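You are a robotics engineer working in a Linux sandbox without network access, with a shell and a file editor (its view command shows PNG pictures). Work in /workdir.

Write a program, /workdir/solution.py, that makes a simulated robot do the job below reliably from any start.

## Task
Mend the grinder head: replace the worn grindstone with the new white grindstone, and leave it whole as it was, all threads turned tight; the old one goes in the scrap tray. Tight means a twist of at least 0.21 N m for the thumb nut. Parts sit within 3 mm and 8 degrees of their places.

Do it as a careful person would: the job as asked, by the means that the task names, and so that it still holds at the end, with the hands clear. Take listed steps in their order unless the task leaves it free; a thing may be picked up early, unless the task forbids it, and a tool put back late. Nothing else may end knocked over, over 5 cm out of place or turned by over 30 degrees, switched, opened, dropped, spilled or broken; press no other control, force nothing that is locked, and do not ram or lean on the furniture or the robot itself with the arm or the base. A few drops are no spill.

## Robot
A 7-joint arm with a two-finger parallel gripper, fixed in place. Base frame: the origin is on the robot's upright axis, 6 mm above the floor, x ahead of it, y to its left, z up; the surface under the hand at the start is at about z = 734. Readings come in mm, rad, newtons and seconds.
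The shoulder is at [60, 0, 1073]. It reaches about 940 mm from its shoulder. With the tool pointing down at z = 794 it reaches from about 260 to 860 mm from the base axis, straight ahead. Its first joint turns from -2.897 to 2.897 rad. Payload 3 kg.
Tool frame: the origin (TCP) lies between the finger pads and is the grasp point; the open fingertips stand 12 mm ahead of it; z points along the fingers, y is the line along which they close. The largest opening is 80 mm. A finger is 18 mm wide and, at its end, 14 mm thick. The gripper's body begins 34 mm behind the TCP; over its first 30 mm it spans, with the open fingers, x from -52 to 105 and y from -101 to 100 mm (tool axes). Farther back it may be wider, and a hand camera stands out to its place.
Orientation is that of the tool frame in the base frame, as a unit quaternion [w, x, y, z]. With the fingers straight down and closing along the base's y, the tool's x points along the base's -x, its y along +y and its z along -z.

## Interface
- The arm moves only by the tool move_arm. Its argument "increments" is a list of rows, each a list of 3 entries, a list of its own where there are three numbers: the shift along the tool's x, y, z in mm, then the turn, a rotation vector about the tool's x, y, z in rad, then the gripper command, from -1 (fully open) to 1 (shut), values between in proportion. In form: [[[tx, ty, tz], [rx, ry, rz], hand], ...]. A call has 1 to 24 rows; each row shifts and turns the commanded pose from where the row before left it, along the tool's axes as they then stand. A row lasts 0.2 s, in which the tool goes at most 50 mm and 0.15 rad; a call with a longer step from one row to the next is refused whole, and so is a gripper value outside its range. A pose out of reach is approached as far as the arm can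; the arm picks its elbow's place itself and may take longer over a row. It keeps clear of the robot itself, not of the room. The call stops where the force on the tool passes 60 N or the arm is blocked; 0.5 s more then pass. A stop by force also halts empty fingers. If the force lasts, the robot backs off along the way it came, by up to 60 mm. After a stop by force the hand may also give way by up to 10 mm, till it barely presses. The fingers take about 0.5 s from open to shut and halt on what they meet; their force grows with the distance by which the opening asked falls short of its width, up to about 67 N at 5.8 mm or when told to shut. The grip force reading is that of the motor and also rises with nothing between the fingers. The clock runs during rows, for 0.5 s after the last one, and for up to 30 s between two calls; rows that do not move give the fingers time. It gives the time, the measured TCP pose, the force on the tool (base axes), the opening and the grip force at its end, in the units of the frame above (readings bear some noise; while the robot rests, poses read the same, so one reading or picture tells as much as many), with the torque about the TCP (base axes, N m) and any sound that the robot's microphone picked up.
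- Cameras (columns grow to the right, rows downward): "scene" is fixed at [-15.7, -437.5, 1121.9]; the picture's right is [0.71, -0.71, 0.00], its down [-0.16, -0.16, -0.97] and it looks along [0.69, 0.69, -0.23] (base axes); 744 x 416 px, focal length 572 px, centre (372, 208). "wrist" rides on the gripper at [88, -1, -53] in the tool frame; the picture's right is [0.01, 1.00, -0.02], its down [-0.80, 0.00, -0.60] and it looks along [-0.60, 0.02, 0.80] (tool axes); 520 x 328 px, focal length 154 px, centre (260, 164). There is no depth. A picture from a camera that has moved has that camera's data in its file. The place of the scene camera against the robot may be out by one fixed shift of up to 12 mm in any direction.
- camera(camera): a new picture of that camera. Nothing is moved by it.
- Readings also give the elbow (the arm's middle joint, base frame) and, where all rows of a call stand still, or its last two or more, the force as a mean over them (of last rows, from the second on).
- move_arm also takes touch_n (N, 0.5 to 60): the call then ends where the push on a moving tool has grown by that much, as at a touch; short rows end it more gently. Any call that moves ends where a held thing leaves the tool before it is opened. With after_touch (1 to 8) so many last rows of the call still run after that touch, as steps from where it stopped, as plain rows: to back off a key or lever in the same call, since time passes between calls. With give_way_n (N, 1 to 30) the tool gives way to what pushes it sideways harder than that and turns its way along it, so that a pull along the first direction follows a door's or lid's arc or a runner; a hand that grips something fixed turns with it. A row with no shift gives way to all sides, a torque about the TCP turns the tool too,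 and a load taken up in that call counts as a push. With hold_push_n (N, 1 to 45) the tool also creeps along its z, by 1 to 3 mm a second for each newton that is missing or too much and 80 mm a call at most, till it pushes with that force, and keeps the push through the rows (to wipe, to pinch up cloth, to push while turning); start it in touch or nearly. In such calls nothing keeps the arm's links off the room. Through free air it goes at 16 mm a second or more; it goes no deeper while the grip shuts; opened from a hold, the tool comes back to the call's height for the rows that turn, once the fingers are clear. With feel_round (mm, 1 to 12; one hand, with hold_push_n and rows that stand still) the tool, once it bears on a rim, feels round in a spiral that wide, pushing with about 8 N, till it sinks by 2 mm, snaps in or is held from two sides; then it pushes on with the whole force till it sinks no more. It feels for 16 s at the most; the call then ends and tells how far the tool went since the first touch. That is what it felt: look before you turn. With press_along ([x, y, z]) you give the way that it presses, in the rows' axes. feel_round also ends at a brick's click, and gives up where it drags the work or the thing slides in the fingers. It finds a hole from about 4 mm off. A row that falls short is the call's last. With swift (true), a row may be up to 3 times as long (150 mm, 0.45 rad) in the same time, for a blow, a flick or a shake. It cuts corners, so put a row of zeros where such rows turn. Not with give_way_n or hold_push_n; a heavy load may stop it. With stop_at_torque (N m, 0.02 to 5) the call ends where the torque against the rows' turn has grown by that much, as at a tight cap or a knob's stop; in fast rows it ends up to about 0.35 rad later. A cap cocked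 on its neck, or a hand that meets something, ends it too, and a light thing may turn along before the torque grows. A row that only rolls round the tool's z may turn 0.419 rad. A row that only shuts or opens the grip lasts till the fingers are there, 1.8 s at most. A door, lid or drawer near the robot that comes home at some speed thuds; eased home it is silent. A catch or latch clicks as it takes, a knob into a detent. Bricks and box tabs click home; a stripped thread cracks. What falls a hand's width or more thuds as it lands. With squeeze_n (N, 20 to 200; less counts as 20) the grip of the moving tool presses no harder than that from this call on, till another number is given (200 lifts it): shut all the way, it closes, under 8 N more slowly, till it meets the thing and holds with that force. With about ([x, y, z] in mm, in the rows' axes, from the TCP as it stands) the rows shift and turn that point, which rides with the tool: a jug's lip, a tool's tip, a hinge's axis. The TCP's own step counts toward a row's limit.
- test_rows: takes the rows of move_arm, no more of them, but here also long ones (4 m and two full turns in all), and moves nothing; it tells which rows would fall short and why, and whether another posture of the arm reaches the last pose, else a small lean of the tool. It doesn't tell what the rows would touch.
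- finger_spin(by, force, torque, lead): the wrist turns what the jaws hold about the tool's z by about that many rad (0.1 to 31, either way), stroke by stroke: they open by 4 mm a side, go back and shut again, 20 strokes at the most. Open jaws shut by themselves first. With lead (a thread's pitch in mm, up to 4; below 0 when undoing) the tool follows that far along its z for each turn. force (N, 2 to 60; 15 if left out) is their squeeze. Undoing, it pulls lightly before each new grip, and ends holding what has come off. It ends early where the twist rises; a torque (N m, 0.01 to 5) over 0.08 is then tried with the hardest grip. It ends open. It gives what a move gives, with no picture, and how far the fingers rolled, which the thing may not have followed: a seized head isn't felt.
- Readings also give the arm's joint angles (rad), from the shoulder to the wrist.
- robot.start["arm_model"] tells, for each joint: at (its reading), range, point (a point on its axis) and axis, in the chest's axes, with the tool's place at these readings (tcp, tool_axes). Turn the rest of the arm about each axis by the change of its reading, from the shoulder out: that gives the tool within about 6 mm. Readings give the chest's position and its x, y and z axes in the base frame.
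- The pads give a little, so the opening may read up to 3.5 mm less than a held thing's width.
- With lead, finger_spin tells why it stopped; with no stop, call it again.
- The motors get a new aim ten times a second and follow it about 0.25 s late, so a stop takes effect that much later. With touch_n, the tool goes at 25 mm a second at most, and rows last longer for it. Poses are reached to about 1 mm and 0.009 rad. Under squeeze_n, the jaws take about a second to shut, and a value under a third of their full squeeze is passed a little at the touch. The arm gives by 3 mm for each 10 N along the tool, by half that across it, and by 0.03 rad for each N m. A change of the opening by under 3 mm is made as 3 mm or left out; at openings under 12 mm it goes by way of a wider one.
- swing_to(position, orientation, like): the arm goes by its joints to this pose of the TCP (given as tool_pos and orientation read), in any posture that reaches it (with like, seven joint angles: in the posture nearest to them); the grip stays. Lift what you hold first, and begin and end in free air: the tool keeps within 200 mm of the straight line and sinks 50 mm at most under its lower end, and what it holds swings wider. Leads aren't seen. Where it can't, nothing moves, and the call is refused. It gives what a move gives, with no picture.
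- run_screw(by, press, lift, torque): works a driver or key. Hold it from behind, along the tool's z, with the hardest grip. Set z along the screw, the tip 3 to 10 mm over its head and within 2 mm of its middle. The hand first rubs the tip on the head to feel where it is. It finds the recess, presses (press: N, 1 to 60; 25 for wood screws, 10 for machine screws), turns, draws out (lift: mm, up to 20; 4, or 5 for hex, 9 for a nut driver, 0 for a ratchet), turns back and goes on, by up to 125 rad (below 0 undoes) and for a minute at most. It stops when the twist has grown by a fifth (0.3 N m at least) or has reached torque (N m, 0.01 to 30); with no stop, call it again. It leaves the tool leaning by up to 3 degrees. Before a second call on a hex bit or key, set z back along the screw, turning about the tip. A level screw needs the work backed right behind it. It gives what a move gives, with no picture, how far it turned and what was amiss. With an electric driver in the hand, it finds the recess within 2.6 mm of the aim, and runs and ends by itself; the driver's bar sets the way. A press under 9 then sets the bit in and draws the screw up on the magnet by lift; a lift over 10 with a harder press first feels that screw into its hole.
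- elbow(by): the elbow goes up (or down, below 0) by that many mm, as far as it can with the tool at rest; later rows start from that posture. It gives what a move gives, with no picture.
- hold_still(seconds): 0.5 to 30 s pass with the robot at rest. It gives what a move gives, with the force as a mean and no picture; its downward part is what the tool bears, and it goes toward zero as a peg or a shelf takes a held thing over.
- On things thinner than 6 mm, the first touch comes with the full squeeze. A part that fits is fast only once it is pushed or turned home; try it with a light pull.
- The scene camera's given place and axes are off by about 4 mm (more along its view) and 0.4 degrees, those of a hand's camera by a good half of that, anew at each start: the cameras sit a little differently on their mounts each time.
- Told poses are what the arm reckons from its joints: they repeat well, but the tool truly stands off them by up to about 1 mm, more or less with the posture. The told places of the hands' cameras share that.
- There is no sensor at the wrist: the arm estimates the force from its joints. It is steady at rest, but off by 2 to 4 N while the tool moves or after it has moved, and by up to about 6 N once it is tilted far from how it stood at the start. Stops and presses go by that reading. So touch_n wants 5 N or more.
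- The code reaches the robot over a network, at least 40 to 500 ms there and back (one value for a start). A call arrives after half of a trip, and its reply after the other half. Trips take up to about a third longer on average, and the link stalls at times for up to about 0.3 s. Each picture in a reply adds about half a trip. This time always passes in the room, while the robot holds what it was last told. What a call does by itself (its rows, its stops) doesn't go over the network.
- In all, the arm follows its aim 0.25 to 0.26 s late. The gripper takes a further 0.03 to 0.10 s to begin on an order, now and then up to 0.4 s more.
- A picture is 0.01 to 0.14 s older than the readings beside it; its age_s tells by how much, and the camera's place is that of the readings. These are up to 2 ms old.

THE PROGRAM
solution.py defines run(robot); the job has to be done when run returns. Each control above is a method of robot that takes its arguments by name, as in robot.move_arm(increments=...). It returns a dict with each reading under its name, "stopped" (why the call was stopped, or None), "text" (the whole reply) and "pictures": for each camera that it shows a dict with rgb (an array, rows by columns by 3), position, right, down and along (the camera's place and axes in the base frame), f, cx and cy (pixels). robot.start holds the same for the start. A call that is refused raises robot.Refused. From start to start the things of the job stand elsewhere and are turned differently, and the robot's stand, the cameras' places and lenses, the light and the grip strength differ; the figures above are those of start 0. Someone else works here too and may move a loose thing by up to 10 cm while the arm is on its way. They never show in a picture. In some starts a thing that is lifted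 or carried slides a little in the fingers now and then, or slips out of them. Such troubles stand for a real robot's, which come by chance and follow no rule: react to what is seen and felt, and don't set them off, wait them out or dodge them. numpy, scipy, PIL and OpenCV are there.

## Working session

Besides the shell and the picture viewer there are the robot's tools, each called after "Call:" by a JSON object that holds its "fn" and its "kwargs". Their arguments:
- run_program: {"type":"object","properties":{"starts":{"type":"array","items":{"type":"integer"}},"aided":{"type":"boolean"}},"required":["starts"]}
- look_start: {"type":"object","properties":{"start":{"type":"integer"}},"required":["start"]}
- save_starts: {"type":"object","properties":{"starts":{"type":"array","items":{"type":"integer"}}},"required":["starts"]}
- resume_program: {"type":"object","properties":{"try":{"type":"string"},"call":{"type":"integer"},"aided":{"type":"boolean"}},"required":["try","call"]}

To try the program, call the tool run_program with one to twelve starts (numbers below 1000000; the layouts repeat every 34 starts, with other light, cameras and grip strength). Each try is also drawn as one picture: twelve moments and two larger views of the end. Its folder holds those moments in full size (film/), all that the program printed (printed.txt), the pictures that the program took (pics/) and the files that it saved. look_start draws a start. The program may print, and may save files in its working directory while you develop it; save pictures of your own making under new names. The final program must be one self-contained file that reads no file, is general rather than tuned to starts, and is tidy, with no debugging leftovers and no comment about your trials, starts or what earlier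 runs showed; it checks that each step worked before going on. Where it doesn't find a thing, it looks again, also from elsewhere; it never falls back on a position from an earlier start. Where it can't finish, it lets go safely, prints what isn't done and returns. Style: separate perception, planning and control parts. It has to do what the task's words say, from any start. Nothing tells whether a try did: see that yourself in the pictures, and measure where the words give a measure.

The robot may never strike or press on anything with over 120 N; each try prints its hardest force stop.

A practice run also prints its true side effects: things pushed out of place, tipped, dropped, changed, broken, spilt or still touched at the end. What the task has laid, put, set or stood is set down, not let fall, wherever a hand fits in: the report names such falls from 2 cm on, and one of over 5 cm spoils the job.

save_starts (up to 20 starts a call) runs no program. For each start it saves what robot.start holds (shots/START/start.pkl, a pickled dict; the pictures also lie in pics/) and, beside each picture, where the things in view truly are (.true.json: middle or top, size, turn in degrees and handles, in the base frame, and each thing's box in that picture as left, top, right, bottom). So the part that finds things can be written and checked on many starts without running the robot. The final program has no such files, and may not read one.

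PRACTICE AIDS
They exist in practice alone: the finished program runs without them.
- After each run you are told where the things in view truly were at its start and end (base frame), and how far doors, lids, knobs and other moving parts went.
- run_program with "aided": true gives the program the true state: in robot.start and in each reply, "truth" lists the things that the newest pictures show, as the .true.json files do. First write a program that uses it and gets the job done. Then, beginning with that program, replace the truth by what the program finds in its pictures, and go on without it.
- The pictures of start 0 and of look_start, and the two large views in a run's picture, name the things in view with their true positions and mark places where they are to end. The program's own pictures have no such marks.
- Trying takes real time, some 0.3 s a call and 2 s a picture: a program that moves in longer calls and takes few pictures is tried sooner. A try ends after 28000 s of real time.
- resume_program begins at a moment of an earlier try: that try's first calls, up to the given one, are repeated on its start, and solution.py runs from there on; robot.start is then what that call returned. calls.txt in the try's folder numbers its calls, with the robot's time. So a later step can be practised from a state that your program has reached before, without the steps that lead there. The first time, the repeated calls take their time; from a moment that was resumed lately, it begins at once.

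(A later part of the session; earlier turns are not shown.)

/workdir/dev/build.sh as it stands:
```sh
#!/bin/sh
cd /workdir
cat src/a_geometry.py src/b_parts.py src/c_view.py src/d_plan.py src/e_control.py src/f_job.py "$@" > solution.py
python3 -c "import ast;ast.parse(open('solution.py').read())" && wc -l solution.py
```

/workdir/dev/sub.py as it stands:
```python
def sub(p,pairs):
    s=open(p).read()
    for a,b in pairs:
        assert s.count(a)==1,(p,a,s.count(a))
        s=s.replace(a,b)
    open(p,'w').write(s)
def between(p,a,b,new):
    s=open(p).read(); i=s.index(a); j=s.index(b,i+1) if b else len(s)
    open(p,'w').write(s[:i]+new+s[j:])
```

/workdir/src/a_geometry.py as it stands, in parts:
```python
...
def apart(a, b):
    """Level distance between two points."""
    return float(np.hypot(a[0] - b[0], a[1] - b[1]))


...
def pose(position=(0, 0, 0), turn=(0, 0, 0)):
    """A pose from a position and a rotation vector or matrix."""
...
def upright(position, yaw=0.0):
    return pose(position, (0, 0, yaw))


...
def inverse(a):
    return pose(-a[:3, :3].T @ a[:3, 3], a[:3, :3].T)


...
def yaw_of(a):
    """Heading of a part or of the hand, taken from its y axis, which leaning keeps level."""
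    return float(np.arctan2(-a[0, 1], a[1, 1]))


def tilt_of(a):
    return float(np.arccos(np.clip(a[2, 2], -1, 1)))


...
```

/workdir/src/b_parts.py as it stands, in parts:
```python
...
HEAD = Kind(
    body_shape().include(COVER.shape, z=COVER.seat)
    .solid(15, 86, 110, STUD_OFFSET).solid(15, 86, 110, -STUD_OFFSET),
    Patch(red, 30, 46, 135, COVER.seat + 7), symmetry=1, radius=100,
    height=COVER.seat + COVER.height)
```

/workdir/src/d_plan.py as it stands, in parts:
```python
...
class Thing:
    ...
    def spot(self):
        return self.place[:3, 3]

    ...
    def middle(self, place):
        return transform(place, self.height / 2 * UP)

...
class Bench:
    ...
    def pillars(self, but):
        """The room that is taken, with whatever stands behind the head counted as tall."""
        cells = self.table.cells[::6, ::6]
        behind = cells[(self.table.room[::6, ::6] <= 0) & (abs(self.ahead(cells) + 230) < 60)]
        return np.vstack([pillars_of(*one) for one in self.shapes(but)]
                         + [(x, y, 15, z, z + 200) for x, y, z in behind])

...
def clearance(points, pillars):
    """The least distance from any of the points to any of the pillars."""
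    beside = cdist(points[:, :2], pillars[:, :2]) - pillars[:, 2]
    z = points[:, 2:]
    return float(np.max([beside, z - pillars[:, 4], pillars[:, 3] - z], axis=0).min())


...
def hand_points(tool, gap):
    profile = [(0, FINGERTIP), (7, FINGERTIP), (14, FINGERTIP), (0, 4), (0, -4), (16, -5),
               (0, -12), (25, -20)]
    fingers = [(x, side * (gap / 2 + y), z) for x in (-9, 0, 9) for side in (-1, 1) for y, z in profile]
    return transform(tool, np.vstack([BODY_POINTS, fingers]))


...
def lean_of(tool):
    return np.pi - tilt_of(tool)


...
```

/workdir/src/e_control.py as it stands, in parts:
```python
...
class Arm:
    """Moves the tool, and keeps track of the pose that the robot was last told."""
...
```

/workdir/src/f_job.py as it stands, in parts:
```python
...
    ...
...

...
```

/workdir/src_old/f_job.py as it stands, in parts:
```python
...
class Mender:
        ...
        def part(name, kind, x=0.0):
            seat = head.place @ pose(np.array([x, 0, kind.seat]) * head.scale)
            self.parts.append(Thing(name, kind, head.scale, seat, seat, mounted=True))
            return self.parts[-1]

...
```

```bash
    spare = np.min([table.room] + [table.distance(other.spot) - other.radius
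                                   for other in bench.loose(part)], axis=0)
    crowding = np.maximum(0, max(part.radius + 20, 60) + elbowroom - spare)
    cost = table.distance(part.seat[:3, 3]) - 0.2 * ahead + 8 * crowding
    return table.cells[fit][cost[fit].argmin()]


def plan_scrapping(stone, bench, reach):
    """The hand's pose for standing a stone level in the tray, leaning where that is far off."""
    tray = bench.tray
    play = max(0.0, 55 * tray.scale - stone.radius - 3)
    floor = shifted(tray.place, TRAY_FLOOR * UP)
    offsets = [(x, y, 0) for x in (0, -play, play) for y in (0, -play, play)]
    yaw = reach.bearing(tray.spot)
    if stone.held is None:
        candidates = [hand_pose(stone.grip_point(floor @ pose(offset), lean), yaw + turn, lean)
                      for offset in offsets for turn in np.radians(np.arange(-90, 91, 15))
                      for lean in (0, 0.15, 0.25, 0.35, 0.45, 0.52)]
    else:
        candidates = [place @ inverse(stone.held)
                      for offset in offsets for place in spun(floor @ pose(offset), 36)]
    return best_hand_pose(candidates, stone.open_gap, bench.pillars(stone), reach, tray.spot, yaw)


def search_pattern(step, rings):
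    """Level offsets from the middle outward."""
    return np.vstack([circle(ring * step, 0, max(1, 6 * ring)) for ring in range(rings + 1)])


@dataclass
class Regrip:
    """A grip of a fallen part, and how far it lets the part be tipped towards upright."""
    tool: np.ndarray
    held: np.ndarray
    width: float
    hinges: bool
    landing: np.ndarray          # the part's pose when it is put down again, at the origin

    @property
    def open_gap(self):
        return min(FULL_GAP, self.width + 14)


def least_tilt(part, held, gap, most_lean):
    """The most upright pose in which a hand that holds a part so can rest it on a table."""
    fingers = inverse(held)
    axis = np.cross(UP, fingers[:3, 2]) + 1e-9
    for tilt in np.arange(max(0, lean_of(fingers) - most_lean), lean_of(fingers) + 0.04, 0.04):
        place = rested(part.hull, pose(turn=tilt * axis / np.linalg.norm(axis)), 0)
        if hand_bottom(place @ fingers, gap) > 0.5:
            break
    return place


def regrips(part, floor):
    """All grips of a part as it lies that keep the hand off the floor."""
    for handle in part.handles:
        width = handle.width * part.scale
        for grip in handle.poses:
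            grip = part.place @ pose(grip[:3, 3] * part.scale, grip[:3, :3])
            for swing in np.radians(np.arange(0, 360, 5)):
                for tool in spun(grip @ pose(turn=(0, swing, 0)), 2):
                    lift = 99 if lean_of(tool) > 1.05 else floor + 1.5 - hand_bottom(tool, width + 14)
                    if lift < (2 if handle.hinges else 11):
                        tool = shifted(tool, max(0, lift) * UP)
                        for place in part.either_end_up(part.place):
                            yield Regrip(tool, inverse(tool) @ place, width, handle.hinges, place)


def plan_regrips(part, bench, reach):
    """Grips by which a fallen part can be taken up and set more upright, the best first."""
    others, itself = bench.pillars(part), np.array(part.kind.shape.solids) * part.scale
    floor = np.clip(part.lowest(part.place)[2] - 1, bench.z, bench.z + 7)
    ranking = []
    for grip in regrips(part, floor):
        points = hand_points(grip.tool, grip.open_gap)
        points = np.vstack([points, points - 30 * grip.tool[:3, 2]])
        room = clearance(transform(inverse(part.place), points), itself) + 1
        if room < 2 or not reach.allows(grip.tool):
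            continue
        room = min(room, clearance(points, others))
        if room < -4:
            continue
        landing = least_tilt(part, grip.held, grip.open_gap, 1.15)
        if tilt_of(landing) < 1.35 or part.radius < 20:
            grip.landing = landing
        ranking.append((4 * min(room, 1) + min(room, 5) - 9 * tilt_of(grip.landing)
                        - lean_of(grip.tool) - 4 * abs(grip.tool[2, 1]), grip))
    return [grip for _, grip in sorted(ranking, key=lambda entry: -entry[0])]


def tipping_way(part, grip, landing, floor):
    """Hand poses that tip a held part, just over the table, from as it lay to its landing."""
    lying = grip.tool @ grip.held
    turn = landing[:3, :3] @ turn_onto(lying[2, :3], landing[2, :3])
    way = []
    for share in np.linspace(1, 0, 6):
        place = turned_about(landing, part.middle(landing), share * turn)
        tool = rested(part.hull, place, floor + 12) @ inverse(grip.held)
        way.append(shifted(tool, max(0, floor + 12 - hand_bottom(tool, grip.width)) * UP))
    return way


def laying_way(part, grip, landing, floor):
    """Hand poses that lay a part flat about the end on which it stands, swivelling in the jaws."""
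    tool, way = landing @ inverse(grip.held), []
    for share in np.linspace(0, 1, 7)[1:] if grip.hinges else ():
        swung = turned_about(tool, part.lowest(landing), share * turn_onto(landing[:3, 2], UP))
        hand = turned_about(tool, tool[:3, 3], min(1, 1.3 * share) * turn_onto(tool[:3, 2], -UP))
        hand[:3, 3] = swung[:3, 3]
        way.append(shifted(hand, max(0, floor + 2 - hand_bottom(hand, grip.width)) * UP))
    return way


def plan_tippings(part, grip, bench, reach):
    """Ways to tip a part over bare table and to lay it down, the best first."""
    spot, pillars, ranking = plan_parking(part, bench, reach, 50), bench.pillars(part), []
    for turn in spun(pose(spot), 24):
        landing = rested(part.hull, turn @ pose(turn=grip.landing[:3, :3]), bench.z)
        tipping = tipping_way(part, grip, landing, bench.z)
        laying = laying_way(part, grip, landing, bench.z)
        if all(map(reach.allows, tipping + laying)):
            room = min(clearance(hand_points(tool, grip.open_gap), pillars) for tool in tipping + laying)
            inward = max(-tool[:3, 2] @ heading(reach.bearing(spot)) for tool in tipping)
            swing = abs(reach.unwound_yaw(tipping[0]) - reach.unwound_yaw(grip.tool))
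            ranking.append((min(room, 25) - 10 * inward - swing, tipping, laying))
    return [entry[1:] for entry in sorted(ranking, key=lambda entry: -entry[0])]


def way_out(part, bench):
    """The shortest level shift that brings a part out from under the head."""
    points = transform(part.place, part.hull)
    roofs = np.vstack([pillars_of(*one) for one in bench.shapes(part)])
    roofs = roofs[roofs[:, 3] > points[:, 2].min() + 15]
    outward = at_height(part.middle(part.place) - bench.head.spot, 0)
    for by in range(0, 60, 4):
        shift = by * outward / (np.linalg.norm(outward) + 1e-9)
        beside = cdist((points + shift)[:, :2], roofs[:, :2]) - roofs[:, 2]
        if not np.any((beside < 2) & (points[:, 2:] < roofs[:, 3] + 2)):
            return shift
    return np.zeros(3)


E
cat > dev/edit4.py <<'E'
exec(open('dev/sub.py').read())
sub('src/a_geometry.py',[
('from scipy.spatial.transform import Rotation\n','''from scipy.spatial.distance import cdist
from scipy.spatial.transform import Rotation


class Setback(Exception):
    """A step did not work out."""

'''),
('''def yaw_of(a):''','''def turn_onto(a, b):
    """Rotation vector of the shortest turn from one direction to another."""
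    axis = np.cross(a, b)
    sine = np.linalg.norm(axis)
    return axis * np.arctan2(sine, np.dot(a, b)) / (sine + 1e-12)


def yaw_of(a):'''),
])
sub('src/b_parts.py',[('EAR_NECK = 10.2\n','EAR_NECK = 10.2\nTRAY_FLOOR = 4.0\n')])
sub('src/e_control.py',[
('''class Setback(Exception):
    """A step did not work out."""


''',''),
('''        self.mount = None

''','''        self.mount = None
        self.table_z = ROUGH_TABLE_Z

'''),
('SHUT = 0.0\n','SHUT = 0.0\nROUGH_TABLE_Z = 734.0\nCRUISE = 175.0                   # over the table, clear of the head\n'),
('''            rows = [[[float(v) for v in shift], [float(v) for v in turn],
                     float(np.clip(1 - 2 * gap / FULL_GAP, -1, 1))] for shift, turn, gap in batch]
            self.reading = self.robot.move_arm(increments=rows, **options)
''','''            try:
                self.reading = self.robot.move_arm(increments=rows_of(batch), **options)
            except self.robot.Refused as refusal:
                raise Setback("a move was refused") from refusal
'''),
('def steps_between(self, start, end, step, gap):','def steps_between(self, start, end, step, gap, turn=TURN_PER_ROW):'),
('''(abs(swing) + np.linalg.norm(tip)) / TURN_PER_ROW)) + 1''','''(abs(swing) + np.linalg.norm(tip)) / turn)) + 1'''),
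('''    def feel(self''','''    def way_to(self, target, cruise=CRUISE, start=None):
        """Poses that lead up to a height over the table, across, and down to a target."""
        ends, level = (self.aim if start is None else start, target), self.table_z + cruise
        return [lifted_to(end, level) for end in ends if end[2, 3] < level] + [target]

    def travel(self, target, gap=None, cruise=CRUISE, step=45.0):
        self.move(*self.way_to(target, cruise), gap=gap, step=step)

    def can_follow(self, targets):
        """Asks the robot, without moving it, whether it could go by way of these poses."""
        steps = [one for start, end in zip((self.aim, *targets), targets)
                 for one in self.steps_between(start, end, 500, self.opening, turn=1.5)]
        try:
            reply = self.robot.test_rows(increments=rows_of(steps[:ROWS_PER_CALL]))
        except self.robot.Refused:
            return False
        return "every row is in reach" in reply["text"]

    def feel(self'''),
('''def jaws(gap):
    return [((0, 0, 0), (0, 0, 0), gap)]
''','''def rows_of(steps):
    return [[[float(v) for v in shift], [float(v) for v in turn],
             float(np.clip(1 - 2 * gap / FULL_GAP, -1, 1))] for shift, turn, gap in steps]


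def jaws(gap):
    return [((0, 0, 0), (0, 0, 0), gap)]


def clasp(width):
    """Closes gently on a thing first, and only then with the whole force."""
    return jaws(width - 2) + jaws(SHUT)
'''),
])
E
python3 dev/edit4.py
cat > src/f_job.py <<'E'
# ======================================================================================
# The job
# ======================================================================================

SEEN = 0.42                      # the least quality of a fit that counts as a sighting
PITCH = 1.25
STROKE = np.pi
FIRST_THREAD = STUD_TOP - 7      # height of the foot of a nut that is about to take the thread
TIGHT_TWIST = 0.55
ATTEMPTS = 6


class Scout:
    """Moves the wrist camera about to find out where things are."""

    def __init__(self, arm):
        self.arm, self.reach = arm, arm.reach
        self.bench = None
        self.first_views = []

    def look_at(self, spot, height, back=0.0, turn=0.0, gap=None):
        """A wrist picture from over a spot on the table, or from further back."""
        arm, yaw = self.arm, self.reach.bearing(spot) + turn
        position = at_height(spot - back * heading(yaw), arm.table_z + height)
        arm.travel(self.reach.drawn_in(hand_pose(position, yaw)), gap)
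        return arm.look()

    def feel_height(self, point, gap):
        """Touches a surface near a point with the fingertips; gives its height and a picture."""
        arm = self.arm
        tool = hand_pose(point + FINGERTIP * UP, self.reach.bearing(point))
        arm.travel(shifted(tool, 14 * UP), gap)
        if not arm.feel(shifted(tool, -12 * UP), 6):
            raise Setback("a surface was not felt where it was seen")
        height, view = arm.height - FINGERTIP - 0.2, arm.look()
        arm.move(shifted(arm.aim, 15 * UP))
        return height, view

    def head_candidates(self):
        arm, shoulder = self.arm, self.reach.shoulder
        pictures = arm.robot.start["pictures"].values()
        yield from head_spots([View(picture, arm.pose) for picture in pictures], shoulder, arm.table_z)
        ahead = self.reach.bearing(arm.robot.start["tool_pos"])
        for turn in (0.0, 0.6, -0.6):
            view = self.look_at(shoulder + 450 * heading(ahead + turn), 380)
            yield from head_spots([view, arm.look("scene")], shoulder, arm.table_z)

    def find_head(self):
        """A first fit of the head, from two pictures."""
        for spot in self.head_candidates():
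            yaw = self.reach.bearing(spot)
            views = self.first_views = [self.look_at(spot, 325, back=200)]
            seen = sightings(views[0], HEAD, 1.0, spot, 150, (yaw - np.pi, yaw), (0.95, 1.05))
            if seen and seen[0].quality > SEEN:
                views.append(self.look_at(seen[0].place[:3, 3], 240, back=30))
                fit = head_in_depth(views, seen[0])
                if fit and fit.quality > SEEN:
                    return fit
        raise Setback("the grinder head was not found")

    def adopt(self, fit):
        """Takes a fit of the head as the measure of the bench and of the camera's mount."""
        if fit.quality < SEEN:
            raise Setback("the grinder head was not seen well enough")
        self.arm.mount, self.arm.table_z = fit.mount, fit.place[2, 3]
        self.bench = Bench(Thing("grinder head", HEAD, fit.scale, fit.place),
                           self.first_views[0].on(fit.mount))

    def measure_head(self, fit):
        """Fixes the head's pose from several sides, and its height and the table's by touch."""
        views = self.first_views
        self.adopt(fit)
        for turn in (1.7, -1.3, 0.0):
            views.append(self.look_at(fit.place[:3, 3], 185 if turn else 165, turn=turn))
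        fit = refit_head(views, fit.place, fit.scale, 8, 0.04)
        self.adopt(fit)
        head = self.bench.head
        top, view = self.feel_height(head.spot + head.height * UP, 44 * head.scale)
        foot, _ = self.feel_height(plan_parking(self.bench.stack[0], self.bench, self.reach), 44)
        if abs(top - foot - head.height) > 5:
            raise Setback("the grinder head does not feel as tall as it looks")
        self.adopt(refit_head([*views, view], lifted_to(fit.place, foot), (top - foot) / HEAD.height))

    def survey(self):
        self.measure_head(self.find_head())
        for thing in (self.bench.white, self.bench.tray):
            if not self.spot_in(self.first_views[0].on(self.arm.mount), thing, 450):
                self.search(thing)
        return self.bench

    def spot_in(self, view, thing, radius):
        """Looks in a picture for a thing that stands round where it was; tells if it is there."""
        bench, kind, near = self.bench, thing.kind, at_height(thing.spot, self.bench.z)
        if kind is WHITE_STONE and view.eye[2] - bench.z > 230:
            kind = DISTANT_STONE
        scale, sizes = (1.0, (0.93, 1.0, 1.07)) if kind is TRAY else (thing.scale, (1.0,))
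        taken = [] if kind is TRAY else [other.spot for other in bench.loose(thing)]

        def credible(seen):
            spot = seen.place[:3, 3]
            return (seen.quality > SEEN and view.pixel_size(spot) < kind.radius / 7
                    and apart(spot, bench.head.spot) > 70 and bench.ahead(spot) > -190
                    and all(apart(spot, other) > 22 for other in taken))

        found = list(filter(credible, sightings(view, kind, scale, near, radius, sizes=sizes)))
        if found:
            seen = max(found, key=lambda one: one.quality - apart(one.place[:3, 3], near) / 500)
            thing.place = thing.turned_like(seen.place, yaw_of(thing.place))
            thing.scale = seen.scale
        return bool(found)

    def search(self, thing):
        """Looks for a standing thing from several places."""
        front = self.bench.head.spot - 180 * heading(self.bench.square_yaw)
        side = 220 * heading(self.bench.square_yaw + np.pi / 2)
        for spot, height in ((thing.spot, 200), (front, 300), (front + side, 240),
                             (front - side, 240), (front, 200)):
            if self.spot_in(self.look_at(spot, height, back=30), thing, 400):
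                return
        raise Setback(f"the {thing.name} was not found")

    def home_in(self, part):
        """Follows a standing part till the camera is right over it; gives that picture."""
        for _ in range(2 * ATTEMPTS):
            before = part.spot
            view = self.look_at(before, 135, back=-45, gap=part.open_gap)
            if not self.spot_in(view, part, 130):
                break
            if apart(before, part.spot) < 5:
                part.place = refit([view], part.kind, part.scale, part.place, ON_TABLE).place
                return view
        raise Setback(f"the {part.name} does not stand where it was left")

    def examine(self, part, spot):
        """Fits a part in any pose to pictures of a spot from all sides."""
        bench = self.bench
        views = [self.look_at(spot, 160, turn=turn, gap=FULL_GAP) for turn in (-1.5, 0, 1.5, 3)]
        if spot[2] > bench.z + 30:
            return perched_place(views, part.kind, part.scale, part.seat)
        for view in views:
            view.screens = bench.shapes(part)
        return fallen_place(views, part.kind, part.scale, spot)

    def suspect_spots(self, part, last):
        """Where a part may be: where it was, where the table has changed, or on the head."""
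        arm, bench = self.arm, self.bench
        if apart(last, bench.head.spot) > 120:
            yield last
        for first in self.first_views:
            arm.travel(first.tool, first.gap)
            now = arm.look()
            now.screens = bench.shapes(part) + [(HEAD.shape, bench.head.place, bench.head.scale)]
            spots = bench.table.changed_spots(first.on(arm.mount), now, part.radius)
            spots = [spot for spot in spots if bench.ahead(spot) > -190]
            yield from sorted(spots, key=lambda spot: apart(spot, last))[:3]
            yield part.seat[:3, 3]

    def track_down(self, part):
        """Finds a part that may have fallen, and how it lies."""
        tried, fits = [], []
        for spot in self.suspect_spots(part, at_height(part.middle(part.place), self.bench.z)):
            if all(np.linalg.norm(spot - other) > 15 for other in tried):
                tried.append(spot)
                fits.append(self.examine(part, spot))
                if fits[-1].quality > SEEN + 0.1:
                    break
        best = max(fits, key=lambda fit: fit.quality)
        if best.quality < SEEN:
            raise Setback(f"the {part.name} was not found")
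        part.place = part.either_end_up(best.place)[0]


class Handler:
    """Takes parts up, carries them and leaves them again."""

    def __init__(self, scout):
        self.scout, self.bench = scout, scout.bench
        self.arm, self.reach = scout.arm, scout.reach

    def holds(self, part):
        return part.held is not None and abs(self.arm.gap - part.width) < 4

    def check_hold(self, part):
        if not self.holds(part):
            raise Setback(f"the {part.name} is not between the jaws")

    def update_hold(self, part):
        """Checks that a part is still in the hand and notes how it hangs; tells if it has slid."""
        arm = self.arm
        self.check_hold(part)
        seen = carried_place(arm.look(), part.kind, part.scale, arm.pose @ part.looks)
        slide = inverse(arm.pose) @ seen.place @ inverse(part.looks)
        edge = transform(part.looks, circle(part.radius, part.height / 2, 8))
        if seen.quality < SEEN or np.linalg.norm(transform(slide, edge) - edge, axis=1).max() < 1.3:
            return False
        part.held, part.looks = slide @ part.held, slide @ part.looks
        return True

    def above(self, part, tool):
        """The pose over a grip from which the fingertips have yet to come down round the part."""
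        return lifted_to(tool, part.spot[2] + part.height + FINGERTIP + 12)

    def reach_round(self, part, tool):
        """Brings the open jaws down round a part."""
        arm = self.arm
        arm.travel(self.above(part, tool), part.open_gap)
        if arm.feel(tool, 10, step=5) and arm.height > tool[2, 3] + 3:
            raise Setback(f"the fingers met something at the {part.name}")

    def shut_on(self, part):
        self.arm.run(clasp(part.width))
        part.held = part.looks = inverse(self.arm.pose) @ part.place
        part.held[1, 3] = 0.0
        self.check_hold(part)

    def pick_from_table(self, part, plan):
        """Takes a part up with the hand's pose that plan() gives, and measures how it is held."""
        arm, kind, scale = self.arm, part.kind, part.scale
        top_view = self.scout.home_in(part)
        self.reach_round(part, plan())
        free = standing_place([top_view, arm.look()], kind, scale, part.place)
        if free.quality < SEEN - 0.1:
            raise Setback(f"the {part.name} is no longer where it was")
        part.place = free.place
        self.shut_on(part)
        view = arm.look()
        gripped = refit([view], kind, scale, arm.pose @ part.held, ON_TABLE)
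        part.held = inverse(arm.pose) @ gripped.place
        part.looks = inverse(arm.pose) @ carried_place(view, kind, scale, gripped.place).place
        arm.move(shifted(arm.aim, 12 * UP), step=8)

    def pick_from_head(self, part, lean=0.0):
        tool = hand_pose(part.grip_point(part.place, lean), self.bench.square_yaw, lean)
        self.reach_round(part, tool)
        self.shut_on(part)
        self.draw_off(part)

    def draw_off(self, part):
        arm = self.arm
        rise = self.bench.z + part.kind.entry * part.scale + 6 - (arm.aim @ part.held)[2, 3]
        stuck = arm.feel(shifted(arm.aim, rise * UP), 50, step=5)
        part.mounted = stuck and self.holds(part)
        if stuck:
            raise Setback(f"the {part.name} did not come off")

    def carry(self, part, place):
        """Brings a held part to a pose in free air, no higher than it has to go."""
        arm, cover = self.arm, self.bench.stack[0]
        hurdle = part.kind.entry
        if cover.mounted and passes_at(arm.aim[:3, 3], place[:3, 3], cover.spot) < 65 * cover.scale:
            hurdle = HEAD.height
        target = place @ inverse(part.held)
        arm.travel(target, cruise=hurdle * part.scale + 14 + target[2, 3] - place[2, 3], step=30)

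    def let_go(self, part):
        arm = self.arm
        self.check_hold(part)
        held = arm.pose @ part.held
        part.place, part.held = upright(held[:3, 3], yaw_of(held)), None
        arm.grip(part.open_gap)
        arm.move(self.above(part, arm.aim), step=20)

    def set_down(self, part, place):
        arm = self.arm

        def hovers():
            return part.lowest(arm.pose @ part.held)[2] > place[2, 3] + 4

        self.carry(part, shifted(place, 40 * UP))
        self.update_hold(part)
        tool = place @ inverse(part.held)
        if not (arm.feel(shifted(tool, 8 * UP), 10, step=5) or arm.feel(shifted(tool, -8 * UP), 6)):
            raise Setback(f"nothing bears the {part.name}")
        if hovers() and (not self.update_hold(part) or hovers()):
            self.bench.table.block(place[:3, 3])
            raise Setback(f"something is in the way of the {part.name}")
        self.let_go(part)

    def park(self, part):
        aim = self.arm.aim
        place = upright(plan_parking(part, self.bench, self.reach), yaw_of(aim @ part.held))
        self.set_down(part, plan_release(part, place, 24, self.bench, self.reach, yaw_of(aim)))

    def slide_on(self, part, seat, slack):
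        """Lowers a held part over its shaft or studs till it is within slack of a pose."""
        arm = self.arm
        entry = self.bench.z + part.kind.entry * part.scale
        self.carry(part, lifted_to(seat, entry + 12))
        pattern = search_pattern(1.1, 2) if part.kind is NUT else search_pattern(1.8, 1)
        offsets = iter(pattern)
        for _ in pattern:
            if self.update_hold(part):
                offsets = iter(pattern)
            goal = shifted(seat, next(offsets))
            arm.move(lifted_to(goal, entry + 5) @ inverse(part.held), step=5)
            arm.feel(shifted(goal, -5 * UP) @ inverse(part.held), 10, step=3)
            self.check_hold(part)
            if (arm.pose @ part.held)[2, 3] < seat[2, 3] + slack:
                return
            arm.move(shifted(arm.aim, (entry + 8 - (arm.aim @ part.held)[2, 3]) * UP), step=5)
        raise Setback(f"the {part.name} does not go on")

    def back_off(self, gap):
        arm = self.arm
        arm.grip(gap)
        arm.move(arm.aim @ pose((0, 0, -35)), step=15)
        arm.move(lifted_to(arm.aim, self.bench.z + CRUISE + 50 * lean_of(arm.aim)))

    def righting_plan(self, part):
        """The best grip of a fallen part, and the ways to go with it, that the arm can follow."""
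        arm, bench, tried = self.arm, self.bench, []
        for grip in plan_regrips(part, bench, self.reach):
            if any(np.linalg.norm(turn_between(grip.tool, other)) < 0.15 for other in tried):
                continue
            tried.append(grip.tool)
            approach = arm.way_to(grip.tool @ pose((0, 0, -40)), CRUISE + 50 * lean_of(grip.tool))
            if not arm.can_follow([*approach, grip.tool]):
                continue
            hang = grip.tool[2, 3] - min(part.lowest(part.place)[2], hand_bottom(grip.tool, 0))
            for tipping, laying in plan_tippings(part, grip, bench, self.reach)[:6]:
                carrying = arm.way_to(tipping[0], 145 + hang, grip.tool) + tipping[1:]
                if arm.can_follow([*approach, grip.tool, *carrying, *laying[1::2]]):
                    return grip, approach, carrying, laying
        raise Setback(f"the {part.name} cannot be gripped as it lies")

    def tip_up(self, part):
        """Takes a fallen part to bare table and leaves it there as upright as one grip can."""
        arm = self.arm
        grip, approach, carrying, laying = self.righting_plan(part)
        arm.move(*approach, gap=grip.open_gap)
        arm.feel(grip.tool, 12, step=4)
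        arm.run(clasp(grip.width))
        if arm.gap > grip.width / 2:
            out = way_out(part, self.bench)
            arm.feel(shifted(arm.aim, out + 4 * UP), 25, step=4)
            part.held = grip.held
            arm.move(shifted(carrying[0], out), *carrying[1:], step=25)
            arm.feel(shifted(arm.aim, -18 * UP), 7)
            if laying:
                arm.move(*laying, step=10)
                part.place = laid_flat(part, carrying[-1] @ grip.held)
            else:
                part.place = arm.pose @ grip.held
            part.held = None
        self.back_off(grip.open_gap)

    def stand_up(self, part):
        """Sees to it that a part stands on the table, unless it is on its seat or scrapped."""
        for _ in range(ATTEMPTS):
            self.scout.track_down(part)
            if part.settle_on_seat() or part is self.bench.worn and self.bench.in_tray(part):
                return
            if self.bench.stands(part):
                part.place = upright(part.spot, yaw_of(part.place))
                return
            self.tip_up(part)
        raise Setback(f"the {part.name} could not be stood up")


class Threader:
    """Undoes and tightens the thumb nuts, half a turn at a time."""

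    def __init__(self, handler):
        self.handler, self.bench = handler, handler.bench
        self.arm, self.reach = handler.arm, handler.reach

    def stroke_ends(self, nut):
        """The hand's headings between which it swings a nut: after and before tightening."""
        low = self.reach.unwound_yaw(hand_pose(nut.seat[:3, 3], self.bench.square_yaw)) - 1.1
        return low, low + STROKE

    def is_threaded(self):
        """Pulls lightly at the gripped nut, and tells whether it held."""
        arm = self.arm
        height = arm.height
        pull = height + 5 - arm.aim[2, 3]
        arm.run(plunge(-pull))
        held = arm.height - height < 2.5
        if held:
            arm.run(plunge(pull))
        return held

    def regrip(self, nut, yaw, height):
        """Opens the jaws, swings them round the nut to a heading and shuts them again."""
        arm, gap = self.arm, nut.open_gap
        tool = hand_pose(at_height(nut.seat[:3, 3], height), yaw_of(arm.aim))
        arm.run(jaws(gap) + arm.steps_between(arm.aim, tool, 10, gap)
                + roll(self.reach.unwound_yaw(tool) - yaw, gap) + clasp(nut.width))
        self.handler.check_hold(nut)

    def unscrew(self, nut):
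        arm, yaw = self.arm, self.stroke_ends(nut)[0]
        self.handler.reach_round(nut, hand_pose(nut.grip_point(nut.place), yaw))
        self.handler.shut_on(nut)
        loose = lifted_to(nut.seat, self.bench.z + FIRST_THREAD * nut.scale)
        for _ in range(30):
            arm.run(roll(-STROKE))
            nut.place = lifted_to(nut.seat, min(nut.spot[2] + PITCH / 2, loose[2, 3]))
            nut.held = nut.looks = inverse(arm.pose) @ loose
            if loose[2, 3] - nut.spot[2] < 3.5 and not self.is_threaded():
                return self.handler.draw_off(nut)
            self.regrip(nut, yaw, nut.grip_point(nut.place)[2])
        raise Setback(f"the {nut.name} does not come undone")

    def screw_on(self, nut):
        arm, yaw = self.arm, self.stroke_ends(nut)[1]
        loose = upright(at_height(nut.seat[:3, 3], self.bench.z + FIRST_THREAD * nut.scale),
                        yaw + yaw_of(arm.aim @ nut.held) - yaw_of(arm.aim))
        self.handler.slide_on(nut, loose, 4)
        arm.run(plunge(2))
        nut.mounted, nut.place = True, loose
        idle_twists = [arm.twist]
        for stroke in range(24):
            to_go = nut.spot[2] - nut.seat[2, 3]
            pace = TURN_PER_ROW if to_go < 1.5 else ROLL_PER_ROW
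            steps = roll(STROKE, per_row=pace) if stroke else orbit(nut.held, STROKE)
            if arm.run(steps, stop_at_torque=0.35):
                idle_twists.append(arm.twist)
            elif self.tighten(nut, np.median(idle_twists)):
                if to_go > 4:
                    raise Setback(f"the {nut.name} jams short of its seat")
                self.handler.let_go(nut)
                nut.place = nut.seat
                return
            if stroke == 0 and not self.is_threaded():
                nut.mounted = False
                raise Setback(f"the {nut.name} did not take the thread")
            nut.place = lifted_to(nut.seat, max(nut.spot[2] - PITCH / 2, nut.seat[2, 3]))
            self.regrip(nut, yaw, nut.grip_point(nut.place)[2] - 1)
        raise Setback(f"the {nut.name} does not get tight")

    def tighten(self, nut, idle_twist):
        """Turns on in small steps while the stroke lasts; tells whether the nut is tight."""
        arm, twists = self.arm, []
        while self.reach.unwound_yaw(arm.aim) > self.stroke_ends(nut)[0] and len(twists) < 50:
            arm.run(roll(0.07))
            twists.append(arm.twist - idle_twist)
            if len(twists) >= 3 and min(twists[-3:]) > 0.4 and np.mean(twists[-3:]) > TIGHT_TWIST:
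                return True
            if len(twists) >= 12 and np.mean(twists[-12:]) > 0.33:
                return True
        return False


class Mender:
    """The steps of the job, each tried again after a setback."""

    def __init__(self, scout):
        self.scout, self.bench = scout, scout.bench
        self.arm, self.reach = scout.arm, scout.reach
        self.handler = Handler(scout)
        self.threader = Threader(self.handler)

    def take_off(self, part):
        if not part.mounted:
            return
        if part.kind is NUT:
            self.threader.unscrew(part)
        else:
            self.handler.pick_from_head(part)
        self.handler.park(part)

    def scrap(self, stone):
        bench, handler, tray = self.bench, self.handler, self.bench.tray
        if bench.in_tray(stone):
            return
        lean = lean_of(plan_scrapping(stone, bench, self.reach))
        if stone.mounted:
            handler.pick_from_head(stone, lean)
        else:
            handler.pick_from_table(stone, lambda: plan_grip(
                stone, bench, self.reach, self.reach.bearing(stone.spot), [lean]))
        for _ in range(ATTEMPTS):
            before, place = tray.spot, plan_scrapping(stone, bench, self.reach) @ stone.held
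            handler.carry(stone, lifted_to(place, bench.z + 120))
            if not self.scout.spot_in(self.arm.look(), tray, 130):
                self.scout.search(tray)
            if apart(before, tray.spot) < 15:
                break
        handler.set_down(stone, plan_scrapping(stone, bench, self.reach) @ stone.held)
        self.scout.spot_in(self.scout.look_at(tray.spot, CRUISE, back=30), tray, 130)
        if not bench.in_tray(stone):
            raise Setback(f"the {stone.name} is not in the {tray.name}")

    def put_on(self, part):
        bench, handler = self.bench, self.handler

        def square_grip():
            yaw = yaw_of(part.turned_like(part.place, yaw_of(part.seat))) + np.pi / 2
            return plan_grip(part, bench, self.reach, yaw)

        if part.mounted:
            handler.pick_from_head(part)
        else:
            handler.pick_from_table(part, square_grip)
        seat = plan_release(part, part.seat, part.kind.symmetry, bench, self.reach, bench.square_yaw)
        handler.slide_on(part, seat, 2)
        part.mounted = True
        handler.let_go(part)

    def fasten(self, nut):
        if nut.mounted:
            self.threader.unscrew(nut)
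        else:
            self.handler.pick_from_table(nut, lambda: plan_grip(
                nut, self.bench, self.reach, self.threader.stroke_ends(nut)[1]))
        self.threader.screw_on(nut)

    def free_hand(self, part):
        """Puts a held part down on the table, or else lets go, and lifts the hand clear."""
        arm = self.arm
        if part.held is not None and not part.mounted:
            part.place = arm.pose @ part.held
            if self.handler.holds(part) and tilt_of(part.place) < 0.4:
                self.handler.park(part)
            elif arm.gap > 3:
                arm.feel(lifted_to(arm.aim, self.bench.z), 8, step=5)
        part.held = None
        self.handler.back_off(max(part.open_gap, arm.gap))

    def persist(self, step, part):
        for attempt in range(ATTEMPTS):
            try:
                if attempt:
                    self.free_hand(part)
                    if not part.mounted:
                        self.handler.stand_up(part)
                return step(part)
            except Setback as setback:
                trouble = setback
        with suppress(Setback):
            self.free_hand(part)
        raise trouble

    def steps(self):
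        bench = self.bench
        return ([(self.take_off, part) for part in bench.nuts + bench.stack]
                + [(self.scrap, bench.worn)]
                + [(self.put_on, part) for part in [bench.white] + bench.stack[::-1]]
                + [(self.fasten, nut) for nut in bench.nuts])

    def mend(self):
        steps = self.steps()
        try:
            while steps:
                self.persist(*steps[0])
                del steps[0]
            print("The grinder head is mended.")
        except Setback as setback:
            left = ", ".join(f"{step.__name__.replace('_', ' ')} the {part.name}" for step, part in steps)
            print(f"Stopped: {setback}. Not done: {left}.")
        with suppress(Setback):
            self.scout.look_at(self.bench.head.spot, 300, back=120)


def run(robot):
    scout = Scout(Arm(robot))
    for _ in range(3):
        try:
            scout.survey()
        except Setback as setback:
            trouble = setback
        else:
            return Mender(scout).mend()
    print(f"Stopped: {trouble}. Nothing is done.")
E
cat > dev/edit5.py <<'E'
exec(open('dev/sub.py').read())
sub('src/a_geometry.py',[('from dataclasses','from contextlib import suppress\nfrom copy import copy\nfrom dataclasses')])
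sub('src/c_view.py',[
('''    def __init__(self, picture, tool=None, gap=FULL_GAP, mount=None):''','''    def __init__(self, picture, tool, gap=FULL_GAP):'''),
('''        self.told = pose(picture["position"], Rotation.from_matrix(axes).as_matrix())
        self.camera = self.told if mount is None else self.told @ mount
''','''        self.camera = pose(picture["position"], Rotation.from_matrix(axes).as_matrix())
'''),
('''    @property
    def eye(self):''','''    def on(self, mount):
        """The same view with its camera as it truly sits on its bracket."""
        view = copy(self)
        view.camera = self.camera @ mount
        return view

    @property
    def eye(self):'''),
('''        if self.tool is not None:
            to_tool = inverse(self.tool)
            eye = transform(to_tool, self.eye)
            ray = transform(to_tool, points) - eye + 1e-9
            for low, high in self._hand_boxes():
                a, b = (np.array(low) - eye) / ray, (np.array(high) - eye) / ray
                enter, leave = np.minimum(a, b).max(-1), np.maximum(a, b).min(-1)
                shown &= ~((enter < leave) & (enter < 1) & (leave > 0))
''','''        to_tool = inverse(self.tool)
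        eye = transform(to_tool, self.eye)
        ray = transform(to_tool, points) - eye + 1e-9
        for low, high in self._hand_boxes():
            a, b = (np.array(low) - eye) / ray, (np.array(high) - eye) / ray
            enter, leave = np.minimum(a, b).max(-1), np.maximum(a, b).min(-1)
            shown &= ~((enter < leave) & (enter < 1) & (leave > 0))
'''),
('''class TableMap:''','''def refit_head(views, place, scale, height_freedom=0.0, scale_freedom=0.0):
    return fit_shape(views, HEAD.shape, place, scale, (5, 5, height_freedom, 0, 0, 0.05), None,
                     scale_freedom, MOUNT_PLAY, reaches=(6, 5, 4, 4, 3, 3, 2, 2, 1.5, 1.5))


class TableMap:'''),
('''def carried_place(''','''def standing_place(views, kind, scale, guess):
    """A close fit of a part on the table; its quality is that in the last of the views."""
    rises = np.outer(np.arange(-3, 3.1, 0.5), UP)
    guess = best_places(views[-1:], kind.shape, scale, [guess], rises, 0.5)[0]
    seen = refit(views, kind, scale, guess, (2, 2, 1.5, 0, 0, 0.1))
    seen.quality = fit_shape(views[-1:], kind.shape, seen.place, scale, ON_TABLE, reaches=(1.5,)).quality
    return seen


def carried_place('''),
('''bracket


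def sample''','''bracket
ON_TABLE = (2.0, 2.0, 0, 0, 0, 0.1)                   # the freedom of a part that stands


def sample'''),
])
open('src/c_view.py','a').write('''def perched_place(views, kind, scale, seat):
    return fallen_place(views, kind, scale, seat[:3, 3], np.arange(0, 40, 5))


''')
sub('src/e_control.py',[
('''        return View(picture, self.pose, self.gap, self.mount if camera == "wrist" else None)''',
'''        view = View(picture, self.pose, self.gap)
        return view.on(self.mount) if camera == "wrist" else view'''),
('self.mount = None','self.mount = np.eye(4)')])
sub('src/d_plan.py',[
('''    def either_end_up(''','''    def settle_on_seat(self):
        """Counts the part as mounted if it was seen on its seat, or a nut on its stud."""
        rise = self.spot[2] - self.seat[2, 3]
        self.mounted = (apart(self.spot, self.seat[:3, 3]) < 3 and tilt_of(self.place) < 3 / self.radius
                        and rise < (12 if self.kind is NUT else 3))
        if self.mounted:
            self.place = shifted(self.seat, rise * UP * (self.kind is NUT))
        return self.mounted

    def either_end_up('''),
('''def laying_way(''','''def laid_flat(part, place, share=1.0):
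    """A tilted part's pose after it has swung down, or part of the way, about its lowest point."""
    return turned_about(place, part.lowest(place), share * turn_onto(place[:3, 2], UP))


def laying_way('''),
('''        swung = turned_about(tool, part.lowest(landing), share * turn_onto(landing[:3, 2], UP))
''',''),
('''        hand[:3, 3] = swung[:3, 3]
''','''        hand[:3, 3] = (laid_flat(part, landing, share) @ inverse(grip.held))[:3, 3]
'''),
])
E
python3 dev/edit5.py
```

```text
(no output)
```

```bash
cd /workdir && cat > dev/edit6.py <<'E'
exec(open('dev/sub.py').read())
sub('src/d_plan.py',[
('''    for handle in part.handles:
        width = handle.width * part.scale
        for grip in handle.poses:
            grip = part.place @ pose(grip[:3, 3] * part.scale, grip[:3, :3])
''','''    levelled = part.place @ upright((0, 0, 0), np.arctan2(part.place[2, 1], part.place[2, 0]))
    for handle in part.handles:
        width, frame = handle.width * part.scale, part.place if handle.hinges else levelled
        for grip in handle.poses:
            grip = frame @ pose(grip[:3, 3] * part.scale, grip[:3, :3])
''')])
sub('src/f_job.py',[
('''        if not self.holds(part):
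            raise''','''        if not self.holds(part):
            part.mounted = False
            raise'''),
('            part.held = grip.held\n','            part.held = part.looks = grip.held\n')])
E
python3 dev/edit6.py
cat > dev/debug.py <<'E'


# ---------------- development only ----------------
import pickle, traceback, inspect, time
np.set_printoptions(suppress=True, precision=2, linewidth=200)
import builtins
_log=open('log.txt','w')
def print(*a):
    builtins.print(*a,file=_log,flush=True)
    if not str(a[0]).startswith((' ','==')): builtins.print(*a)
class Spy:
    def __init__(s, robot):
        s.r=robot; s.start=robot.start; s.Refused=robot.Refused; s.last=robot.start; s.n=0; s.calls=0; s.truth=None; s.stack=[]
    def move_arm(s, **kw):
        rep=s.last=s.r.move_arm(**kw); s.calls+=1
        w,x,y,z=rep['orientation']; T=pose(rep['tool_pos'],Rotation.from_quat([x,y,z,w]).as_matrix())
        extra=[l for l in rep['text'].split('\n') if not l.startswith(('stops so far','chest','elbow','clock','orient','tool_pos','force','moment','finger_gap','grasp_force','joint','mean force'))]
        print(f"  #{s.calls} t{rep['clock']} {s.stack[-1] if s.stack else ''} n{len(kw['increments'])} p{rep['tool_pos']} y{np.degrees(yaw_of(T)):.1f} l{np.degrees(lean_of(T)):.0f} F{rep['force']} Mz{rep['moment'][2]} g{rep['finger_gap']}/{rep['grasp_force']}", ' | '.join(extra)[:170])
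        return rep
    def camera(s, **kw):
        rep=s.r.camera(**kw); s.calls+=1; s.pic=rep['pictures'][kw['camera']]; s.truth=rep.get('truth'); return rep
    def test_rows(s, **kw):
        rep=s.r.test_rows(**kw); s.calls+=1; print('   test',len(kw['increments']),rep['text'][:150].replace('\n',' ')); return rep
    def __getattr__(s, n):
        def f(**kw):
            s.calls+=1; return getattr(s.r,n)(**kw)
        return f
SPY=None
def _trace(cls,name):
    f=getattr(cls,name)
    def g(self,*a,**k):
        what=name+'('+','.join(x.name for x in a if isinstance(x,Thing))+')'
        if len(SPY.stack)<2: print('==',what,'call',SPY.calls)
        SPY.stack.append(name); SPY.what=what
        try: return f(self,*a,**k)
        except Setback as e:
            if not hasattr(e,'told'): print('!! SETBACK',what,e); e.told=1
            raise
        finally: SPY.stack.pop()
    g.__name__=name
    setattr(cls,name,g)
def _fmt(T): return f"{T[:3,3].round(2)} yaw {np.degrees(yaw_of(T)):.1f} tilt {np.degrees(tilt_of(T)):.1f}"
def _truth(spot):
    if SPY.truth:
        for t in SPY.truth:
            if 'centre' in t and apart(t['centre'],spot)<25 and abs(t['foot_top_z'][0]-spot[2])<8: print('     T',t['name'],t['centre'],t['yaw'],t['tilt'],t['foot_top_z'])
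def _true(part,truth=None):
    key={'cover':'throat','upper plate':'upper','auger':'feed','worn grindstone':'worn','white grindstone':'white'}.get(part.name,'thumb')
    return [(t['centre'],t['tilt']) for t in truth or SPY.truth or [] if t['name'].startswith(key) and 'centre' in t]
def _things():
    b=SCOUT.bench
    return [dict(name=t.name,scale=t.scale,place=t.place,seat=t.seat,mounted=t.mounted,held=t.held,looks=t.looks) for t in (*b.things,b.head)] if b else []
_look=Arm.look
def look(self,camera='wrist'):
    v=_look(self,camera); SPY.n+=1
    pickle.dump(dict(pic=SPY.pic,tool=self.pose,gap=self.gap,mount=self.mount if camera=='wrist' else None,truth=SPY.truth,things=_things(),stack=list(SPY.stack)),open(f'v{SPY.n:03d}.pkl','wb'))
    print(f'  #{SPY.calls} picture v{SPY.n:03d}',SPY.stack[-1:])
    return v
Arm.look=look
_spot=Scout.spot_in
def spot_in(self,view,thing,*a,**k):
    b=thing.place; r=_spot(self,view,thing,*a,**k); print('   spot',thing.name,r,_fmt(thing.place),'moved',round(apart(b[:3,3],thing.spot),1)); _truth(thing.spot); return r
Scout.spot_in=spot_in
_ex=Scout.examine
def examine(self,part,spot,*a):
    n=SPY.n; t0=time.process_time(); r=_ex(self,part,spot,*a)
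    print('   EXAMINE',part.name,'|',n+1,SPY.n,'|',*spot.round(1),'| q',round(r.quality,2),part.middle(r.place).round(1),round(np.degrees(tilt_of(r.place))),'true',_true(part),'cpu',round(time.process_time()-t0)); return r
Scout.examine=examine
_rp=Handler.righting_plan
def righting_plan(self,part):
    t0=time.process_time(); r=_rp(self,part); g=r[0]
    print('   RIGHTING',part.name,'lean',round(np.degrees(lean_of(g.tool))),'x.z',g.tool[2,0].round(2),'y.z',g.tool[2,1].round(2),'width',round(g.width),'landing',round(np.degrees(tilt_of(g.landing))),'room',round(clearance(hand_points(g.tool,g.open_gap),self.bench.pillars(part)),1),'cpu',round(time.process_time()-t0)); return r
Handler.righting_plan=righting_plan
_sightings=sightings
def sightings(*a,**k):
    r=_sightings(*a,**k); print('   sightings',[(round(x.quality,2),*x.place[:2,3].round().astype(int).tolist()) for x in r[:3]]); return r
_sp=standing_place
def standing_place(*a,**k):
    r=_sp(*a,**k); print('   standing q',round(r.quality,2),_fmt(r.place),'moved',(r.place-a[3])[:3,3]); _truth(r.place[:3,3]); return r
_uh=Handler.update_hold
def update_hold(self,part):
    r=_uh(self,part); h=self.arm.pose@part.held
    print('   held' if not r else '   SLID',part.name,_fmt(h)); _truth(h[:3,3]); return r
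Handler.update_hold=update_hold
_cp=carried_place
def carried_place(view,kind,scale,guess):
    seen=_cp(view,kind,scale,guess); h=inverse(view.tool)@seen.place; ref=inverse(view.tool)@guess
    print('   hold',SPY.stack[-1][:6],'q',round(seen.quality,2),'d',(h-ref)[:3,3],'rot deg',np.degrees(Rotation.from_matrix(h[:3,:3]@ref[:3,:3].T).as_rotvec()))
    return seen
_mh=Scout.adopt
def adopt(self,fit):
    _mh(self,fit); print('   HEAD',_fmt(fit.place),round(fit.scale,4),'q',round(fit.quality,2),'mount',self.arm.mount[:3,3],1e3*Rotation.from_matrix(self.arm.mount[:3,:3]).as_rotvec(),[(t['centre'],t['foot_top_z']) for t in SPY.truth or [] if t['name'][:5] in('throa','white')])
Scout.adopt=adopt
_lg=Handler.let_go
def let_go(self,part,*a,**k):
    h=self.arm.pose@part.held; print('   LETGO',part.name,_fmt(h),'vs seat',(h-part.seat)[:3,3],'over table',round(h[2,3]-self.bench.z,2)); return _lg(self,part,*a,**k)
Handler.let_go=let_go
for _c in (Scout,Handler,Threader,Mender):
  for _n,_f in list(vars(_c).items()):
    if callable(_f) and not inspect.isgeneratorfunction(_f) and _n not in('__init__','mend','above','holds','spot_in','look_at','persist','steps','stroke_ends','check_hold','adopt'): _trace(_c,_n)
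_init=Scout.__init__
def __init__(self,arm):
    global SCOUT
    SCOUT=self; _init(self,arm)
Scout.__init__=__init__
_run=run
def run(robot):
    global SPY
    SPY=Spy(robot)
    pickle.dump({k:v for k,v in robot.start.items() if k!='pictures'},open('start.pkl','wb'))
    try: _run(SPY)
    except Exception: print(traceback.format_exc()[-900:])
E
sed -i 's/v=View(d\[.pic.\],.*mount); v.rgb/v=View(d["pic"],d["tool"],d["gap"]); m=d.get("mount") if mount is None else mount; v=v if m is None else v.on(m); v.rgb/' dev/tl.py && grep -n "def load" -A1 dev/tl.py && dev/build.sh dev/debug.py
```

```text
4:def load(f,mount=None):
5-    d=pickle.load(open(f,'rb')); v=View(d["pic"],d["tool"],d["gap"]); m=d.get("mount") if mount is None else mount; v=v if m is None else v.on(m); v.rgb=d['pic']['rgb']; v.truth=d.get('truth'); v.name=f; v.d=d; return v
1961 solution.py
```

Call:
{"fn": "run_program", "kwargs": {"starts": [19,20,21,22], "aided": true}}

```text
start 19: the program ran to its end; ended at 1076 s after 417 calls; force stops 0; side effects: none; picture: runs/021_start19/film.png
truly, at the start (base frame, mm): white grindstone middle [539.0, 366.0, 749.0], turned 95.0 degrees; upper grinding plate middle [539.0, 584.0, 814.0], turned -43.0 degrees; throat cover middle [539.0, 584.0, 836.0], turned -43.0 degrees; thumb nut middle [488.0, 631.0, 831.0], turned -91.0 degrees; thumb nut middle [589.0, 537.0, 829.0], turned -43.0 degrees; millhead scrap top [405.0, 725.0, 739.0], turned -44.0 degrees
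truly, at the end (base frame, mm): feed auger middle [538.0, 584.0, 832.0], turned -44.0 degrees; upper grinding plate middle [538.0, 584.0, 814.0], turned -43.0 degrees; throat cover middle [539.0, 584.0, 836.0], turned -43.0 degrees; thumb nut middle [488.0, 631.0, 829.0], turned 13.0 degrees; thumb nut middle [589.0, 537.0, 829.0], turned 70.0 degrees; worn grindstone middle [399.0, 734.0, 753.0], turned -64.0 degrees; millhead scrap top [405.0, 725.0, 739.0], turned -44.0 degrees; scrap tray middle [405.0, 725.0, 750.0], turned -44.0 degrees; leaflet middle [716.0, 763.0, 872.0], turned -47.0 degrees
!! SETBACK carry(cover) the arm was stopped on its way
!! SETBACK scrap(worn grindstone) a place is out of the arm's reach
!! SETBACK reach_round(cover) the fingers met something at the cover
The grinder head is mended.

start 20: the program ran to its end; ended at 759 s after 363 calls; force stops 0; side effects: none; picture: runs/021_start20/film.png
truly, at the start (base frame, mm): white grindstone middle [497.0, 430.0, 763.0], turned -2.0 degrees; upper grinding plate middle [554.0, 608.0, 829.0], turned -41.0 degrees; throat cover middle [554.0, 608.0, 852.0], turned -41.0 degrees; thumb nut middle [501.0, 654.0, 845.0], turned -41.0 degrees; thumb nut middle [608.0, 562.0, 846.0], turned 119.0 degrees; millhead scrap top [335.0, 661.0, 753.0], turned -22.0 degrees
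truly, at the end (base frame, mm): feed auger middle [554.0, 608.0, 848.0], turned 79.0 degrees; upper grinding plate middle [555.0, 609.0, 829.0], turned -41.0 degrees; throat cover middle [555.0, 608.0, 852.0], turned -41.0 degrees; thumb nut middle [501.0, 654.0, 845.0], turned 41.0 degrees; thumb nut middle [608.0, 562.0, 845.0], turned 30.0 degrees; worn grindstone middle [333.0, 671.0, 767.0], turned -22.0 degrees; millhead scrap top [335.0, 661.0, 753.0], turned -22.0 degrees; scrap tray middle [335.0, 661.0, 764.0], turned -22.0 degrees
!! SETBACK carry(auger) the arm was stopped on its way
!! SETBACK carry(upper plate) the arm was stopped on its way
The grinder head is mended.

start 21: the program ran to its end; ended at 271 s after 118 calls; force stops 0; side effects: millhead nut1 is still touched; picture: runs/021_start21/film.png
truly, at the start (base frame, mm): white grindstone middle [690.0, 408.0, 749.0], turned 79.0 degrees; upper grinding plate middle [583.0, 538.0, 815.0], turned -48.0 degrees; throat cover middle [583.0, 538.0, 837.0], turned -48.0 degrees; thumb nut middle [536.0, 590.0, 832.0], turned 90.0 degrees; thumb nut middle [630.0, 486.0, 833.0], turned -54.0 degrees; millhead scrap top [402.0, 695.0, 738.0], turned -26.0 degrees
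truly, at the end (base frame, mm): white grindstone middle [690.0, 408.0, 749.0], turned 79.0 degrees; feed auger middle [583.0, 538.0, 833.0], turned -48.0 degrees; upper grinding plate middle [583.0, 538.0, 815.0], turned -48.0 degrees; throat cover middle [583.0, 538.0, 837.0], turned -48.0 degrees; thumb nut middle [370.0, 552.0, 745.0], turned 104.0 degrees; thumb nut middle [499.0, 452.0, 1034.0], turned 12.0 degrees; millhead scrap top [402.0, 695.0, 738.0], turned -26.0 degrees; scrap tray middle [402.0, 695.0, 748.0], turned -26.0 degrees; leaflet middle [737.0, 695.0, 864.0], turned -49.0 degrees
!! SETBACK set_down(right thumb nut) something is in the way of the right thumb nut
!! SETBACK set_down(right thumb nut) something is in the way of the right thumb nut
!! SETBACK set_down(right thumb nut) something is in the way of the right thumb nut
!! SETBACK set_down(right thumb nut) something is in the way of the right thumb nut
!! SETBACK set_down(right thumb nut) something is in the way of the right thumb nut
!! SETBACK set_down(right thumb nut) something is in the way of the right thumb nut
!! SETBACK set_down(right thumb nut) something is in the way of the right thumb nut
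Stopped: something is in the way of the right thumb nut. Not done: take off the right thumb nut, take off the cover, take off the upper plate, take off the auger, scrap the worn grindstone, put on the white grindstone, put on the auger, put on the upper plate, put on the cover, fasten the left thumb nut, fasten the right thumb nut.

start 22: the program ran to its end; ended at 823 s after 352 calls; force stops 0; side effects: none; picture: runs/021_start22/film.png
truly, at the start (base frame, mm): white grindstone middle [539.0, 322.0, 752.0], turned -11.0 degrees; upper grinding plate middle [559.0, 590.0, 820.0], turned -45.0 degrees; throat cover middle [559.0, 590.0, 842.0], turned -45.0 degrees; thumb nut middle [509.0, 641.0, 836.0], turned 77.0 degrees; thumb nut middle [610.0, 539.0, 838.0], turned -83.0 degrees; millhead scrap top [360.0, 658.0, 742.0], turned -49.0 degrees; scrap tray middle [360.0, 658.0, 754.0], turned -49.0 degrees
truly, at the end (base frame, mm): feed auger middle [559.0, 590.0, 839.0], turned -45.0 degrees; upper grinding plate middle [559.0, 591.0, 820.0], turned -45.0 degrees; throat cover middle [559.0, 590.0, 842.0], turned -45.0 degrees; thumb nut middle [509.0, 641.0, 836.0], turned -146.0 degrees; thumb nut middle [610.0, 539.0, 836.0], turned 87.0 degrees; worn grindstone middle [360.0, 651.0, 757.0], turned -37.0 degrees; millhead scrap top [360.0, 658.0, 742.0], turned -49.0 degrees; scrap tray middle [360.0, 658.0, 754.0], turned -49.0 degrees
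!! SETBACK screw_on(left thumb nut) the left thumb nut did not take the thread
The grinder head is mended.
```

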